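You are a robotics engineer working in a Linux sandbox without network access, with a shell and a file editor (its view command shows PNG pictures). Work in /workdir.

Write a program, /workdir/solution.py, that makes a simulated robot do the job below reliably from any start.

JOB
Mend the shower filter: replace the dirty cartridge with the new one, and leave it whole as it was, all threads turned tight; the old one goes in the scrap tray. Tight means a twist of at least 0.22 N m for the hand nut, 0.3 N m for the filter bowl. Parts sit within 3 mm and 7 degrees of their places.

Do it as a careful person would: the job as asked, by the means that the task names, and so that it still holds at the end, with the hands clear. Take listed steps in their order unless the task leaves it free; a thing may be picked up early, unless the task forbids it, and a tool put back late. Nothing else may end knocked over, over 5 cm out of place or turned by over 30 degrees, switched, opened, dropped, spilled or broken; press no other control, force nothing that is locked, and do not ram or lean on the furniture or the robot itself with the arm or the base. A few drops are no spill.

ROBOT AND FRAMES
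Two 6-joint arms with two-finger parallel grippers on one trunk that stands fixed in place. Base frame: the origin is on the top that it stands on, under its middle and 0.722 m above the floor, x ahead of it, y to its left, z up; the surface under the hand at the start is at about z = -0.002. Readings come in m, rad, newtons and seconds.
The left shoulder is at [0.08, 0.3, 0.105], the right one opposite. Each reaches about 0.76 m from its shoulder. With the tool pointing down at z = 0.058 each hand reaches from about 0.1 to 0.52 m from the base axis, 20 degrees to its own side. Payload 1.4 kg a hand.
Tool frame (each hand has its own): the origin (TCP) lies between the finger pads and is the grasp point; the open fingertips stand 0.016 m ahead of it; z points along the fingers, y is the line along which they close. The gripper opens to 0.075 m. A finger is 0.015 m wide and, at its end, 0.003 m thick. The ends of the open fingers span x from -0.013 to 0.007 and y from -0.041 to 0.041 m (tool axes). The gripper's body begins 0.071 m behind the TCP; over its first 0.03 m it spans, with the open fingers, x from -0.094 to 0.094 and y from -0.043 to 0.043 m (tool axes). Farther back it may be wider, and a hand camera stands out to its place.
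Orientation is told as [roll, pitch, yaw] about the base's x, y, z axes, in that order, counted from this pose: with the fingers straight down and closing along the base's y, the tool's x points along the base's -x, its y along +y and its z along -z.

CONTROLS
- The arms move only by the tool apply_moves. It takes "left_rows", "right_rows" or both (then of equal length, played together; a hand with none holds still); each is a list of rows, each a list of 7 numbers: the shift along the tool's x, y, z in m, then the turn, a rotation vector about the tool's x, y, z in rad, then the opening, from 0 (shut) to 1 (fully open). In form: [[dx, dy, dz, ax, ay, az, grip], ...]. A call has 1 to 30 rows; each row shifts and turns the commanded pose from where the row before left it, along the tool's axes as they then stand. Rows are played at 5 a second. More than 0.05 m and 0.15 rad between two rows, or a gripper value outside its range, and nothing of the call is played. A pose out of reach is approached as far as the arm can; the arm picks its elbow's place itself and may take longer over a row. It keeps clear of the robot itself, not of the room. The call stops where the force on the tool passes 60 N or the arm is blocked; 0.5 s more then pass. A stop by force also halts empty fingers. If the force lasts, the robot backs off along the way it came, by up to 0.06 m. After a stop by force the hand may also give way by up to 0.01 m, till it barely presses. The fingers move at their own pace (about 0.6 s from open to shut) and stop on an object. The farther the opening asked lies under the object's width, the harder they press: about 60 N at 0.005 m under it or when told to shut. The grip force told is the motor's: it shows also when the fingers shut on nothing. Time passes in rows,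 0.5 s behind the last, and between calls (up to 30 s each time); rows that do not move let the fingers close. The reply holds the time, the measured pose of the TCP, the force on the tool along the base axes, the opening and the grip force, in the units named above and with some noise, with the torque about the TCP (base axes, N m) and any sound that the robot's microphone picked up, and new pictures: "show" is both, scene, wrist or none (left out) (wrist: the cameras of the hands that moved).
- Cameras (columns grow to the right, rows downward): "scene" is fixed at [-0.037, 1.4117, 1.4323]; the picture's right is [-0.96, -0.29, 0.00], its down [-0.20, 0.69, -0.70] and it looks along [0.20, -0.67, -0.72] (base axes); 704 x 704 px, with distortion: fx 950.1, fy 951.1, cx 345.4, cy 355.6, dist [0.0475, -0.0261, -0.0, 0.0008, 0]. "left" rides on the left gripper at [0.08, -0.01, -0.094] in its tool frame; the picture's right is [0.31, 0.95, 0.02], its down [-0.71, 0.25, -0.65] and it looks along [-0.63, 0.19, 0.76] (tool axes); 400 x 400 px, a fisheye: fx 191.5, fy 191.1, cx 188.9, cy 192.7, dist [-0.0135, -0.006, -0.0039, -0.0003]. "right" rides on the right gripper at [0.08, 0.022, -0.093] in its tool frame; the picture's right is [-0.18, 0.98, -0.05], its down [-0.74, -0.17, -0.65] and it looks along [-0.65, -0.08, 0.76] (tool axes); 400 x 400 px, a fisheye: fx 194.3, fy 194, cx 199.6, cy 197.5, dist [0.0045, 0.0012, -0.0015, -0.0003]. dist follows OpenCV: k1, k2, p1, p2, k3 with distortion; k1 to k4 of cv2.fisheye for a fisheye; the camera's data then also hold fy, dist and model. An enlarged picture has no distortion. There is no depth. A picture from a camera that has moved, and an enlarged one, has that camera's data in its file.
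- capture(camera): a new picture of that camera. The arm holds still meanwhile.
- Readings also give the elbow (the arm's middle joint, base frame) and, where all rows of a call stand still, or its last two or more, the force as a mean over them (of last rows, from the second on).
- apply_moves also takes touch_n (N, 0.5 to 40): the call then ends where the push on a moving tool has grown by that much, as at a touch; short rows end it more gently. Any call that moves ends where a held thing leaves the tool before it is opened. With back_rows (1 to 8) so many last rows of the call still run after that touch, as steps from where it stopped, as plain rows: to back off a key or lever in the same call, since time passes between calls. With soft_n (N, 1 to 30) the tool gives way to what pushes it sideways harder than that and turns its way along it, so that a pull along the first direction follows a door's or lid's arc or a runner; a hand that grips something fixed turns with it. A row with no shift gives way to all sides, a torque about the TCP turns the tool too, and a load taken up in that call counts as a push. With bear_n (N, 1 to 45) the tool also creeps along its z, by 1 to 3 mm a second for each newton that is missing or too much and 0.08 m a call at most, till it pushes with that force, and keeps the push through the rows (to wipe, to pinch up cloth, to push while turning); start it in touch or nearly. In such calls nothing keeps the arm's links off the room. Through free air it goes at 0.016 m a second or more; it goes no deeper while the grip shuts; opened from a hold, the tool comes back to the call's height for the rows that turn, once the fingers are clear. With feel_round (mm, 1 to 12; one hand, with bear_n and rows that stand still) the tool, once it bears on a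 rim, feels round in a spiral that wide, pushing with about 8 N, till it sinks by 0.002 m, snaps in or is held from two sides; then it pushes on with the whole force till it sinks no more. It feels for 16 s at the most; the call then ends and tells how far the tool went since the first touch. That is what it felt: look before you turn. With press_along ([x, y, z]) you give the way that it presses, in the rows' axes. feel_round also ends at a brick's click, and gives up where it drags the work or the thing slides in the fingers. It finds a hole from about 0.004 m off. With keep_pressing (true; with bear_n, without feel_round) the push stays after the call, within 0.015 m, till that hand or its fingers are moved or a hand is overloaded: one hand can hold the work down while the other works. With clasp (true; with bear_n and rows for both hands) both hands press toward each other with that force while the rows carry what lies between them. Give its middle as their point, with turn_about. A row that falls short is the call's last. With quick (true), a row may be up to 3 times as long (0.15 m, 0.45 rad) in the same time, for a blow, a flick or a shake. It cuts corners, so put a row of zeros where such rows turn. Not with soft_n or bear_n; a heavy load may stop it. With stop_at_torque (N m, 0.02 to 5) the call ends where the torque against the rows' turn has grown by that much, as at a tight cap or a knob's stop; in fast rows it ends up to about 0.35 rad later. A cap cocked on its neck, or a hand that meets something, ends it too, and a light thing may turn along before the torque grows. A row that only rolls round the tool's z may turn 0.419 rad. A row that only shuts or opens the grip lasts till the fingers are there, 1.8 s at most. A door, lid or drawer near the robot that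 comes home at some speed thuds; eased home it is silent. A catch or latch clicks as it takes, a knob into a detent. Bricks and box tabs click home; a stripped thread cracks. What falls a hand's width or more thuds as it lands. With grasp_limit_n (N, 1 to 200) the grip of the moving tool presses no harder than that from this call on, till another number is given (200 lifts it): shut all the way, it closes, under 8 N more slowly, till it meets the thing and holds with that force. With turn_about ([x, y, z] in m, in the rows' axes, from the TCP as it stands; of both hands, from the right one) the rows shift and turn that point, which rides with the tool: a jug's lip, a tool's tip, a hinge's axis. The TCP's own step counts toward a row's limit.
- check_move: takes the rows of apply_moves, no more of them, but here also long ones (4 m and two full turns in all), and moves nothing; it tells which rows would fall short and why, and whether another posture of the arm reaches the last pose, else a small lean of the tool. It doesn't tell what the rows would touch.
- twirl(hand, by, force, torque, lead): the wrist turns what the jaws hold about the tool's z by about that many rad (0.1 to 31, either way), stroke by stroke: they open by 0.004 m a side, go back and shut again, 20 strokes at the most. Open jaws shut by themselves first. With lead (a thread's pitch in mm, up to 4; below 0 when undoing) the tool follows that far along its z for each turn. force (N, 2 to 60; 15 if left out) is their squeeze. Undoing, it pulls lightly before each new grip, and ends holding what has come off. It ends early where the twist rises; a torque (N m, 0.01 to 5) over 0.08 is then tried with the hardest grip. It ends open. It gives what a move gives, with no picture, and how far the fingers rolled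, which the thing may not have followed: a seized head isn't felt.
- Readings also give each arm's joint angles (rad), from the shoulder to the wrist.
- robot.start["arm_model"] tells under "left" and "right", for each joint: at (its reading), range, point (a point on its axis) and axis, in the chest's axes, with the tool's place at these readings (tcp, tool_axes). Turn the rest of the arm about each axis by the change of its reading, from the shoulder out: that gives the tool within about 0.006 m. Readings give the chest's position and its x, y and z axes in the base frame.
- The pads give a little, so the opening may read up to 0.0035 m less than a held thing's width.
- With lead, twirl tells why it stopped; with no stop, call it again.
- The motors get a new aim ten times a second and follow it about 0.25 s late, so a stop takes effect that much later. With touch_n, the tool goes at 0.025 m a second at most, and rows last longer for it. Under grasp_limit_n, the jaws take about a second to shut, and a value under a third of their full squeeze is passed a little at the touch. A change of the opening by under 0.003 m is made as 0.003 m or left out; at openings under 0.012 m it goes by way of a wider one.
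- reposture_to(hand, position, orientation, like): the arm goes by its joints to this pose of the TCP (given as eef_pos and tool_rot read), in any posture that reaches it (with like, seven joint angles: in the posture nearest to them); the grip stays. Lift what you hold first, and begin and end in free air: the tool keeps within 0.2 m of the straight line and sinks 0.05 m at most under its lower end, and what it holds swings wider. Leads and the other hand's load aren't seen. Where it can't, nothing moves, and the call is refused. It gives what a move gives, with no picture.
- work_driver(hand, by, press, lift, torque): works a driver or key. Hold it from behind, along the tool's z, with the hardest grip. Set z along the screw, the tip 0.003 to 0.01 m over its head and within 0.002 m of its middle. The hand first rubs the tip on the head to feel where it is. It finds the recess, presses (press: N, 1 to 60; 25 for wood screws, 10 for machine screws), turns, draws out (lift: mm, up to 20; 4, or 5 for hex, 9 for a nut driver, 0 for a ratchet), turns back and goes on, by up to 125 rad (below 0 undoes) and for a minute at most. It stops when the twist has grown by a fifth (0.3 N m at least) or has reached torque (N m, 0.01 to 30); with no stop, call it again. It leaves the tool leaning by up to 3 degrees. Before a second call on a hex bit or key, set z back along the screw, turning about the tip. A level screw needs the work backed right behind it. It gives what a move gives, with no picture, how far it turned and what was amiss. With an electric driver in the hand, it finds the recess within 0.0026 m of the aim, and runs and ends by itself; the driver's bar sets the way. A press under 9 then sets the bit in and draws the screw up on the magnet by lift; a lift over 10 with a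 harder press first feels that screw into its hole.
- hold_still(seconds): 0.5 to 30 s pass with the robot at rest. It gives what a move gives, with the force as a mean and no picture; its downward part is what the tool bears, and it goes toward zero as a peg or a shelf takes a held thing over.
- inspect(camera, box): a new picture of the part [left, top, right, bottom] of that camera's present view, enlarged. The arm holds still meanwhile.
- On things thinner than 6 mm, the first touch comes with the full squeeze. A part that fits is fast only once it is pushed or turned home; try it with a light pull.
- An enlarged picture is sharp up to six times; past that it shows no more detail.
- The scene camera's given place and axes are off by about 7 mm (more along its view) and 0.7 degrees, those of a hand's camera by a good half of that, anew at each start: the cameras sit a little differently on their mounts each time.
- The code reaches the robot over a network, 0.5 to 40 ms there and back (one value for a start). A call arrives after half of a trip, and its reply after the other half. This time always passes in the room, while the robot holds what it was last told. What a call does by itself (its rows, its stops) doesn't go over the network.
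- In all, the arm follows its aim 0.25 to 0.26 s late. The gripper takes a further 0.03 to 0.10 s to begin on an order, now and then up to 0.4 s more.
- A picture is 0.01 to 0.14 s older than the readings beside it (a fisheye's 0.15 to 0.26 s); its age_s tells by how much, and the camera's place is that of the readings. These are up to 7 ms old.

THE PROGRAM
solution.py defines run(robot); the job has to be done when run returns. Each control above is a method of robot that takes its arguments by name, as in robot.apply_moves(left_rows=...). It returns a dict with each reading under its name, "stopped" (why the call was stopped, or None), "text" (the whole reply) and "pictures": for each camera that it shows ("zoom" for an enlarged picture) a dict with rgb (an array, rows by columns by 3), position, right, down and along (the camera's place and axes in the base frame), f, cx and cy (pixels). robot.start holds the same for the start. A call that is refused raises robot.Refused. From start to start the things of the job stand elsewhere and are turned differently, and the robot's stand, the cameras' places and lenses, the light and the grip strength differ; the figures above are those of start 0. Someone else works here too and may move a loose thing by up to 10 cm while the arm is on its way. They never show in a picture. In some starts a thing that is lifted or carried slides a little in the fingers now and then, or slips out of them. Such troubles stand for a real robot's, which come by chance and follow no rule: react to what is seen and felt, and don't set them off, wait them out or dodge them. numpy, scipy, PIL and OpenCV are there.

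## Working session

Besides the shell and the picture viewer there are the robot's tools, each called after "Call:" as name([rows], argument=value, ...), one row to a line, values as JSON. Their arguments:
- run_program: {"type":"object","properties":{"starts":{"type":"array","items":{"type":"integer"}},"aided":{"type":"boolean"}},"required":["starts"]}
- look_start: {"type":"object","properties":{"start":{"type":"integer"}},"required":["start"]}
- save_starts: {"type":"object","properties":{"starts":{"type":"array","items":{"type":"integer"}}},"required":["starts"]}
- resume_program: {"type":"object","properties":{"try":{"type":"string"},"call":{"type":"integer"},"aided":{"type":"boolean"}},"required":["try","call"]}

Start 0 reads:
time: 0.0
left_eef_pos: [0.3954, 0.2957, 0.1299]
left_tool_rot: [-0.005, 0.01, 0.004]
left_ft_force: [0.4, 0.7, 0.2]
left_ft_torque: [0.0, -0.05, 0.01]
left_gripper_width: 0.075
left_gripper_force: 0.0
left_joint angles: [0.009, 0.433, 0.0, 1.278, 1.44, 1.566, 0.012]
left_elbow: [0.1909, 0.2989, 0.3451]
right_eef_pos: [0.3977, -0.2953, 0.1041]
right_tool_rot: [0.005, 0.003, -0.002]
right_ft_force: [-1.2, 0.2, 0.4]
right_ft_torque: [0.02, 0.01, -0.02]
right_gripper_width: 0.075
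right_gripper_force: 0.1
right_joint angles: [0.009, 0.431, 0.0, 1.382, 1.332, 1.566, 0.01]
right_elbow: [0.19, -0.2992, 0.3452]
chest position: [0.0, -0.0002, 0.1051]
chest axes: [[1.0, 0.0, 0.0], [0.0, 1.0, 0.0], [0.0, 0.0, 1.0]]
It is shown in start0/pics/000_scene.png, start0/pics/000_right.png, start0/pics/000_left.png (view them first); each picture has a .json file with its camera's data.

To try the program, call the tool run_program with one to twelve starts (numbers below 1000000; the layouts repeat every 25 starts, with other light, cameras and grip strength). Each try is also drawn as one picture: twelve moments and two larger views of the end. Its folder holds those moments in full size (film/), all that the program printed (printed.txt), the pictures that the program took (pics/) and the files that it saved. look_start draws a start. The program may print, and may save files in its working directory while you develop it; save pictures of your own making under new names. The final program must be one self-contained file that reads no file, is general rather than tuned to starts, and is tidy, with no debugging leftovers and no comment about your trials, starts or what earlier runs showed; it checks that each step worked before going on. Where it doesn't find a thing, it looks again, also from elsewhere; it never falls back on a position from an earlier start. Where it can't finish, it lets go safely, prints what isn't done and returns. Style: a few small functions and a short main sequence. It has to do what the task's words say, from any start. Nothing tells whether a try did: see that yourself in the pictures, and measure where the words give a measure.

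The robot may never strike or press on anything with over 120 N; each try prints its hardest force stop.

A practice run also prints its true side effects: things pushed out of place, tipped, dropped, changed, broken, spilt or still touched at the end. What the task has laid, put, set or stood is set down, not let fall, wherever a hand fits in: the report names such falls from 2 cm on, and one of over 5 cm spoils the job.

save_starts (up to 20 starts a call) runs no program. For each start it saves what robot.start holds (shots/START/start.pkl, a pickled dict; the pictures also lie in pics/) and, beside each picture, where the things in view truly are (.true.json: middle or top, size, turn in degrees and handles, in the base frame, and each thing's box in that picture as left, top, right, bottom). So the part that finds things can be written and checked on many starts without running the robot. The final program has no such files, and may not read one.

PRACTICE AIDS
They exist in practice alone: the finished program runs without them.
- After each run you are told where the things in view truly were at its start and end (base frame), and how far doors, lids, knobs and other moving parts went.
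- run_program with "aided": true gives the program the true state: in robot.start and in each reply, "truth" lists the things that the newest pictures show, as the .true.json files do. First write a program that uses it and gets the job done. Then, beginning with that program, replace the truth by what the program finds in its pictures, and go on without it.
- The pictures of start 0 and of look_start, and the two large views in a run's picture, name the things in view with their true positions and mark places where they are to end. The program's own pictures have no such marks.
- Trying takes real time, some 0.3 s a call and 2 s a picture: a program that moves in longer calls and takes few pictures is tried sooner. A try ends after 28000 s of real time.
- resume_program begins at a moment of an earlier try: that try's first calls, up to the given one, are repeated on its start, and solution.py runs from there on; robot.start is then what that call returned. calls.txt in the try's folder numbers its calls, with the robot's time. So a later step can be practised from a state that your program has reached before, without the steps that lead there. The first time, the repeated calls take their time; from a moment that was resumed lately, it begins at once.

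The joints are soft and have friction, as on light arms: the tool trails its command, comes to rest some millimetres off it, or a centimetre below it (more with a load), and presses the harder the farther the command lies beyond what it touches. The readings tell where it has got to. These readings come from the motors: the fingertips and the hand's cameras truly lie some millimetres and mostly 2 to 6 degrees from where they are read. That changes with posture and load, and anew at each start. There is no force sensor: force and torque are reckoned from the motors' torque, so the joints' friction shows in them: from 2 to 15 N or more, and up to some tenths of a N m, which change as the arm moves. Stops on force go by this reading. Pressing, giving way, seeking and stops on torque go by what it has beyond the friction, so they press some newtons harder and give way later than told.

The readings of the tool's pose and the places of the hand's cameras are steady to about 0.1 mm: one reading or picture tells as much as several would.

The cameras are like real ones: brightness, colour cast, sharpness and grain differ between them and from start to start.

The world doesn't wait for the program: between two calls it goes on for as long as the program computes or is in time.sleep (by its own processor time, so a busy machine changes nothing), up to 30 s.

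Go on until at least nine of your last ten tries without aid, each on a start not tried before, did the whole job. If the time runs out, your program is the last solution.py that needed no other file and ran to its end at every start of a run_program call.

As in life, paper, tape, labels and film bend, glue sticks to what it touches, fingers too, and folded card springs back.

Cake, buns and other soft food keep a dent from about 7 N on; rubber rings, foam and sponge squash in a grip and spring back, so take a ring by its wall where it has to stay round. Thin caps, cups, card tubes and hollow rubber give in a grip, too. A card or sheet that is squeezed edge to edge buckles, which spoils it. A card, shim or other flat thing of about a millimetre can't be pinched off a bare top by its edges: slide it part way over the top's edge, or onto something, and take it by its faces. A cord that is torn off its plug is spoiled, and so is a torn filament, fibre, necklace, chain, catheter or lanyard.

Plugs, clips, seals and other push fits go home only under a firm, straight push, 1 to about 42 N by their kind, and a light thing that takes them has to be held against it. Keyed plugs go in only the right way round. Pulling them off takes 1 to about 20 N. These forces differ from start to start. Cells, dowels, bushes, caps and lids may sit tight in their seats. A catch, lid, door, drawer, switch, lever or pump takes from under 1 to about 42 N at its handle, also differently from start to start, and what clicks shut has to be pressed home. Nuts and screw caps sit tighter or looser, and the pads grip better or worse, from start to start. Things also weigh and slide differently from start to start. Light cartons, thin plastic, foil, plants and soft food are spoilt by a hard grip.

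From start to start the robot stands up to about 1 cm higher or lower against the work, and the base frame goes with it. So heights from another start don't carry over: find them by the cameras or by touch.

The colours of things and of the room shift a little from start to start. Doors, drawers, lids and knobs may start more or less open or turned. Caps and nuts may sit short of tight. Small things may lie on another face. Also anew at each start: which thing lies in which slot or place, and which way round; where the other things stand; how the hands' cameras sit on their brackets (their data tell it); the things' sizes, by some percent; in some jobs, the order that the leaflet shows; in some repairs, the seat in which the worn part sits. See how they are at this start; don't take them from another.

```bash
cd /workdir && ls -laR . | head -50 && cat start0/pics/*.json && nproc && python3 -c "import cv2, scipy, numpy; print(cv2.__version__, scipy.__version__, numpy.__version__)"
```

```text
.:
total 16
drwxr-xr-x  4 agent agent 4096 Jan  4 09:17 .
drwxr-xr-x 22 root  root  4096 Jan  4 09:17 ..
drwxr-xr-x  2 agent agent 4096 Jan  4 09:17 pics
drwxr-xr-x  3 agent agent 4096 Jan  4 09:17 start0

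./pics:
total 8
drwxr-xr-x 2 agent agent 4096 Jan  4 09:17 .
drwxr-xr-x 4 agent agent 4096 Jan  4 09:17 ..

./start0:
total 12
drwxr-xr-x 3 agent agent 4096 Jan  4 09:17 .
drwxr-xr-x 4 agent agent 4096 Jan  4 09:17 ..
drwxr-xr-x 2 agent agent 4096 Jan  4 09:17 pics

./start0/pics:
total 1200
drwxr-xr-x 2 agent agent   4096 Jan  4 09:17 .
drwxr-xr-x 3 agent agent   4096 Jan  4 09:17 ..
-rw-r--r-- 1 agent agent    277 Jan  1  1970 000_left.json
-rw-r--r-- 1 agent agent 264362 Jan  1  1970 000_left.png
-rw-r--r-- 1 agent agent    275 Jan  1  1970 000_right.json
-rw-r--r-- 1 agent agent 233188 Jan  1  1970 000_right.png
-rw-r--r-- 1 agent agent    275 Jan  1  1970 000_scene.json
-rw-r--r-- 1 agent agent 707998 Jan  1  1970 000_scene.png
{"position": [0.3174, 0.2848, 0.2253], "right": [-0.3128, 0.9495, -0.0246], "down": [0.7202, 0.2539, 0.6456], "along": [0.6193, 0.1843, -0.7633], "f": 191.5, "cx": 188.9, "cy": 192.7, "fy": 191.1, "dist": [-0.0135, -0.006, -0.0039, -0.0003], "model": "fisheye", "age_s": 0.202}{"position": [0.3178, -0.2744, 0.1983], "right": [0.1866, 0.9808, 0.0571], "down": [0.738, -0.1783, 0.6508], "along": [0.6486, -0.0793, -0.757], "f": 194.3, "cx": 199.6, "cy": 197.5, "fy": 194.0, "dist": [0.0045, 0.0012, -0.0015, -0.0003], "model": "fisheye", "age_s": 0.226}{"position": [-0.037, 1.4117, 1.4323], "right": [-0.9585, -0.2851, 0.0], "down": [-0.2043, 0.6867, -0.6976], "along": [0.1989, -0.6687, -0.7165], "f": 950.1, "cx": 345.4, "cy": 355.6, "fy": 951.1, "dist": [0.0475, -0.0261, -0.0, 0.0008, 0], "model": "radial", "age_s": 0.018}2
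4.12.0 1.16.1 2.3.5
```

View /workdir/start0/pics/000_scene.png

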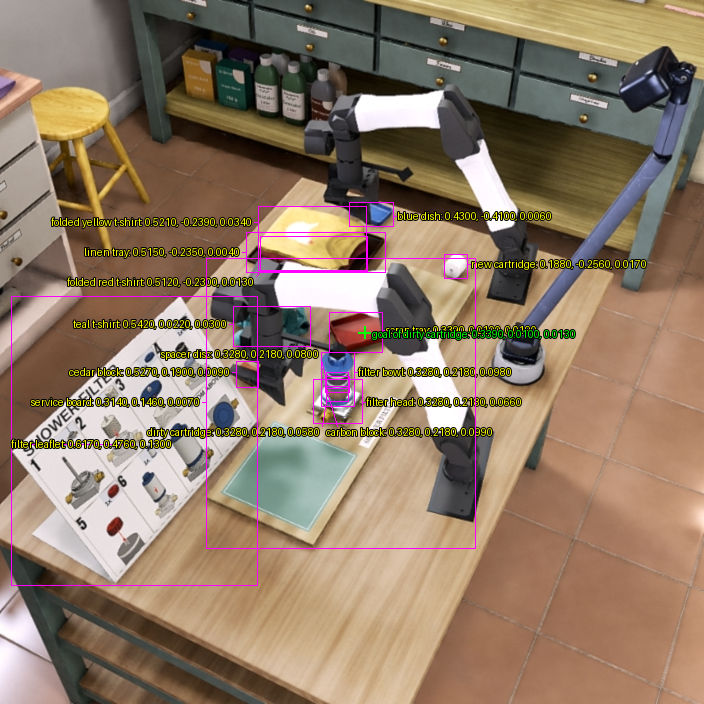

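View /workdir/start0/pics/000_right.png

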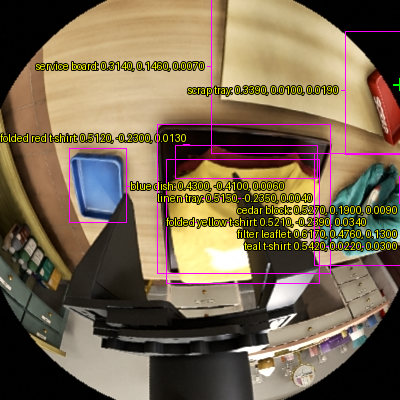

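View /workdir/start0/pics/000_left.png

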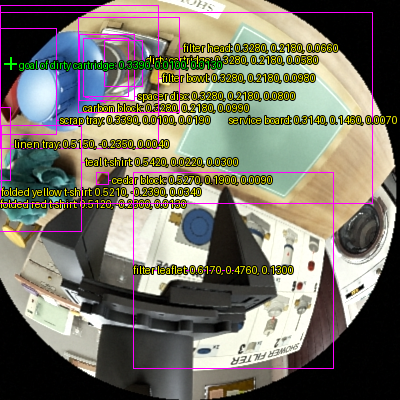

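Call:
save_starts(starts=[0,1,2,3,4,5,6,7,8,9,10,11,12,13,14,15,16,17,18,19])

```text
shots/0: start.pkl, pics/000_scene.true.json, pics/000_right.true.json, pics/000_left.true.json
shots/1: start.pkl, pics/000_scene.true.json, pics/000_right.true.json, pics/000_left.true.json
shots/2: start.pkl, pics/000_scene.true.json, pics/000_right.true.json, pics/000_left.true.json
shots/3: start.pkl, pics/000_scene.true.json, pics/000_right.true.json, pics/000_left.true.json
shots/4: start.pkl, pics/000_scene.true.json, pics/000_right.true.json, pics/000_left.true.json
shots/5: start.pkl, pics/000_scene.true.json, pics/000_right.true.json, pics/000_left.true.json
start 6: the simulator could not run this start; take another
shots/7: start.pkl, pics/000_scene.true.json, pics/000_right.true.json, pics/000_left.true.json
shots/8: start.pkl, pics/000_scene.true.json, pics/000_right.true.json, pics/000_left.true.json
shots/9: start.pkl, pics/000_scene.true.json, pics/000_right.true.json, pics/000_left.true.json
shots/10: start.pkl, pics/000_scene.true.json, pics/000_right.true.json, pics/000_left.true.json
shots/11: start.pkl, pics/000_scene.true.json, pics/000_right.true.json, pics/000_left.true.json
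shots/12: start.pkl, pics/000_scene.true.json, pics/000_right.true.json, pics/000_left.true.json
shots/13: start.pkl, pics/000_scene.true.json, pics/000_right.true.json, pics/000_left.true.json
shots/14: start.pkl, pics/000_scene.true.json, pics/000_right.true.json, pics/000_left.true.json
shots/15: start.pkl, 
shots/16: start.pkl, pics/000_scene.true.json, pics/000_right.true.json, pics/000_left.true.json
shots/17: start.pkl, pics/000_scene.true.json, pics/000_right.true.json, pics/000_left.true.json
shots/18: start.pkl, 
shots/19: start.pkl, pics/000_scene.true.json, pics/000_right.true.json, pics/000_left.true.json
```

```bash
cd /workdir && ls -R shots/0 shots/15 && cat shots/0/pics/000_scene.true.json && python3 -c "
import pickle
d=pickle.load(open('shots/0/start.pkl','rb'))
for k,v in d.items():
    if k=='pictures':
        for c,p in v.items():
            print(c,{a:(b if a!='rgb' else b.shape) for a,b in p.items()})
    else: print(k,repr(v))
"
```

```text
shots/0:
pics
start.pkl

shots/0/pics:
000_left.json
000_left.png
000_left.true.json
000_right.json
000_right.png
000_right.true.json
000_scene.json
000_scene.png
000_scene.true.json

shots/15:
pics
start.pkl

shots/15/pics:
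000_left.json
000_left.png
000_right.json
000_right.png
000_scene.json
000_scene.png
{"time_s": 0.0, "things": [{"name": "new cartridge", "centre": [0.188, -0.256, 0.017], "size": [0.042, 0.042, 0.035], "yaw": -16.0, "tilt": 90, "foot_top_z": [-0.01, 0.044], "box": [444, 254, 467, 278]}, {"name": "spacer disc", "centre": [0.328, 0.218, 0.08], "size": [0.046, 0.046, 0.008], "yaw": -98.0, "tilt": 0, "foot_top_z": [0.076, 0.084], "box": [325, 376, 349, 392]}, {"name": "carbon block", "centre": [0.328, 0.218, 0.099], "size": [0.042, 0.042, 0.03], "yaw": -98.0, "tilt": 0, "foot_top_z": [0.084, 0.114], "box": [326, 372, 348, 388]}, {"name": "filter bowl", "centre": [0.328, 0.218, 0.098], "size": [0.065, 0.065, 0.112], "yaw": 92.0, "tilt": 0, "foot_top_z": [0.042, 0.154], "box": [321, 352, 354, 406]}, {"name": "dirty cartridge", "centre": [0.328, 0.218, 0.058], "size": [0.042, 0.042, 0.035], "yaw": -98.0, "tilt": 0, "foot_top_z": [0.04, 0.076], "box": [326, 386, 348, 401]}, {"name": "scrap tray", "top": [0.339, 0.01, 0.013], "size": [0.106, 0.074], "yaw": 38.0}, {"name": "filter head", "centre": [0.328, 0.218, 0.066], "size": [0.089, 0.074, 0.113], "yaw": -101.0, "tilt": 0, "foot_top_z": [0.009, 0.122], "box": [313, 379, 362, 423]}, {"name": "folded yellow t-shirt", "centre": [0.521, -0.239, 0.034], "size": [0.189, 0.229, 0.021], "yaw": 81.0, "tilt": 0, "foot_top_z": [0.024, 0.045], "box": [258, 206, 366, 270]}, {"name": "blue dish", "centre": [0.43, -0.41, 0.006], "size": [0.067, 0.094, 0.017], "yaw": 72.0, "tilt": 0, "foot_top_z": [-0.002, 0.015], "box": [349, 202, 393, 226]}, {"name": "folded red t-shirt", "centre": [0.512, -0.23, 0.013], "size": [0.189, 0.229, 0.021], "yaw": 78.0, "tilt": 0, "foot_top_z": [0.001, 0.025], "box": [260, 236, 367, 271]}, {"name": "linen tray",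 "centre": [0.515, -0.235, 0.004], "size": [0.215, 0.259, 0.013], "yaw": 79.0, "tilt": 0, "foot_top_z": [-0.002, 0.01], "box": [246, 232, 385, 272]}, {"name": "cedar block", "centre": [0.527, 0.19, 0.009], "size": [0.033, 0.048, 0.023], "yaw": 69.0, "tilt": 0, "foot_top_z": [-0.002, 0.021], "box": [236, 361, 258, 387]}, {"name": "service board", "centre": [0.314, 0.146, 0.007], "size": [0.762, 0.223, 0.018], "yaw": -101.0, "tilt": 0, "foot_top_z": [-0.002, 0.015], "box": [206, 258, 475, 548]}, {"name": "filter leaflet", "centre": [0.617, 0.476, 0.13], "size": [0.42, 0.193, 0.265], "yaw": -105.0, "tilt": 0, "foot_top_z": [-0.002, 0.263], "box": [11, 296, 257, 585]}, {"name": "scrap tray", "centre": [0.339, 0.01, 0.019], "size": [0.116, 0.084, 0.02], "yaw": 38.0, "tilt": 0, "foot_top_z": [0.009, 0.029], "box": [329, 312, 382, 352]}, {"name": "teal t-shirt", "centre": [0.542, 0.022, 0.03], "corners": [[0.509, -0.068, 0.008], [0.633, -0.051, 0.01], [0.545, 0.128, -0.001], [0.458, 0.077, -0.001]], "top_z": 0.105, "own_corners": [[0.62, 0.017, -0.001], [0.558, 0.011, -0.001], [0.536, 0.115, -0.001], [0.593, -0.059, -0.001]], "lies_open": 0.2, "neck": [0.471, 0.072, 0.004], "box": [233, 306, 310, 346]}]}stopped None
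text 'time: 0.0\nleft_eef_pos: [0.3954, 0.2957, 0.1299]\nleft_tool_rot: [-0.005, 0.01, 0.004]\nleft_ft_force: [0.4, 0.7, 0.2]\nleft_ft_torque: [0.0, -0.05, 0.01]\nleft_gripper_width: 0.075\nleft_gripper_force: 0.0\nleft_joint angles: [0.009, 0.433, 0.0, 1.278, 1.44, 1.566, 0.012]\nleft_elbow: [0.1909, 0.2989, 0.3451]\nright_eef_pos: [0.3977, -0.2953, 0.1041]\nright_tool_rot: [0.005, 0.003, -0.002]\nright_ft_force: [-1.2, 0.2, 0.4]\nright_ft_torque: [0.02, 0.01, -0.02]\nright_gripper_width: 0.075\nright_gripper_force: 0.1\nright_joint angles: [0.009, 0.431, 0.0, 1.382, 1.332, 1.566, 0.01]\nright_elbow: [0.19, -0.2992, 0.3452]\nchest position: [0.0, -0.0002, 0.1051]\nchest axes: [[1.0, 0.0, 0.0], [0.0, 1.0, 0.0], [0.0, 0.0, 1.0]]'
time 0.0
left_eef_pos [0.3954, 0.2957, 0.1299]
left_tool_rot [-0.005, 0.01, 0.004]
left_ft_force [0.4, 0.7, 0.2]
left_ft_torque [0.0, -0.05, 0.01]
left_gripper_width 0.075
left_gripper_force 0.0
left_joint angles [0.009, 0.433, 0.0, 1.278, 1.44, 1.566, 0.012]
left_elbow [0.1909, 0.2989, 0.3451]
right_eef_pos [0.3977, -0.2953, 0.1041]
right_tool_rot [0.005, 0.003, -0.002]
right_ft_force [-1.2, 0.2, 0.4]
right_ft_torque [0.02, 0.01, -0.02]
right_gripper_width 0.075
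right_gripper_force 0.1
right_joint angles [0.009, 0.431, 0.0, 1.382, 1.332, 1.566, 0.01]
right_elbow [0.19, -0.2992, 0.3452]
chest position [0.0, -0.0002, 0.1051]
chest axes [[1.0, 0.0, 0.0], [0.0, 1.0, 0.0], [0.0, 0.0, 1.0]]
scene {'position': array([-0.037 ,  1.4117,  1.4323]), 'right': array([-0.9585, -0.2851,  0.    ]), 'down': array([-0.2043,  0.6867, -0.6976]), 'along': array([ 0.1989, -0.6687, -0.7165]), 'f': 950.1, 'cx': 345.4, 'cy': 355.6, 'fy': 951.1, 'dist': array([ 0.0475, -0.0261, -0.    ,  0.0008,  0.    ]), 'model': 'radial', 'age_s': 0.018, 'rgb': (704, 704, 3)}
right {'position': array([ 0.3178, -0.2744,  0.1983]), 'right': array([0.1866, 0.9808, 0.0571]), 'down': array([ 0.738 , -0.1783,  0.6508]), 'along': array([ 0.6486, -0.0793, -0.757 ]), 'f': 194.3, 'cx': 199.6, 'cy': 197.5, 'fy': 194.0, 'dist': array([ 0.0045,  0.0012, -0.0015, -0.0003]), 'model': 'fisheye', 'age_s': 0.226, 'rgb': (400, 400, 3)}
left {'position': array([0.3174, 0.2848, 0.2253]), 'right': array([-0.3128,  0.9495, -0.0246]), 'down': array([0.7202, 0.2539, 0.6456]), 'along': array([ 0.6193,  0.1843, -0.7633]), 'f': 191.5, 'cx': 188.9, 'cy': 192.7, 'fy': 191.1, 'dist': array([-0.0135, -0.006 , -0.0039, -0.0003]), 'model': 'fisheye', 'age_s': 0.202, 'rgb': (400, 400, 3)}
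arm_model {'left': {'at': [0.00873, 0.43337, 0.00017, 1.27776, 1.44007, 1.56504, 0.01134], 'range': [[-2.58309, 3.01942], [-1.53589, 2.05949], [0.0, 0.0], [0.03491, 3.05433], [-1.53589, 1.53589], [0.03491, 3.10669], [-2.05949, 2.05949]], 'point': [[0.06, 0.3, -0.0409], [0.08, 0.2998, 0.0], [0.08, 0.2998, 0.0], [0.1908, 0.2988, 0.2396], [0.4418, 0.2967, 0.2648], [0.4806, 0.2964, 0.1904], [0.4408, 0.2965, 0.1555]], 'axis': [[0.0, 0.0, -1.0], [0.0086, 1.0, 0.0], [0.0, 0.0, 0.0], [0.0086, 1.0, 0.0], [0.0086, 1.0, 0.0], [0.9999, -0.0086, -0.0096], [0.0097, 0.0056, 0.9999]], 'slides': [False, False, False, False, False, False, False], 'tcp': [0.3955, 0.2957, 0.0249], 'tool_axes': [[-1.0, -0.0027, 0.0097], [-0.0028, 1.0, -0.0056], [-0.0097, -0.0056, -0.9999]]}, 'right': {'at': [0.00925, 0.43145, 0.0, 1.38195, 1.33221, 1.56521, 0.01065], 'range': [[-2.58309, 3.01942], [-1.53589, 2.05949], [0.0, 0.0], [0.03491, 3.05433], [-1.53589, 1.53589], [0.03491, 3.10669], [-2.05949, 2.05949]], 'point': [[0.06, -0.3, -0.0409], [0.08, -0.2998, 0.0], [0.08, -0.2998, 0.0], [0.1904, -0.2988, 0.2398], [0.4426, -0.2964, 0.2392], [0.4818, -0.2961, 0.1651], [0.4422, -0.2962, 0.1299]], 'axis': [[0.0, 0.0, 1.0], [-0.0093, 1.0, 0.0], [0.0, 0.0, 0.0], [-0.0093, 1.0, 0.0], [-0.0093, 1.0, 0.0], [-1.0, -0.0093, 0.0041], [-0.0042, 0.0056, -1.0]], 'slides': [False, False, False, False, False, False, False], 'tcp': [0.3976, -0.2954, -0.0009], 'tool_axes': [[-1.0, 0.0013, 0.0042], [0.0013, 1.0, 0.0056], [-0.0042, 0.0056, -1.0]]}}
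```

Call:
save_starts(starts=[20,21,22,23,24,31,40,43])

```text
shots/20: start.pkl, pics/000_scene.true.json, pics/000_right.true.json, pics/000_left.true.json
start 21: the simulator could not run this start; take another
shots/22: start.pkl, 
shots/23: start.pkl, pics/000_scene.true.json, pics/000_right.true.json, pics/000_left.true.json
start 24: the simulator could not run this start; take another
start 31: the simulator could not run this start; take another
shots/40: start.pkl, 
shots/43: start.pkl, 
```

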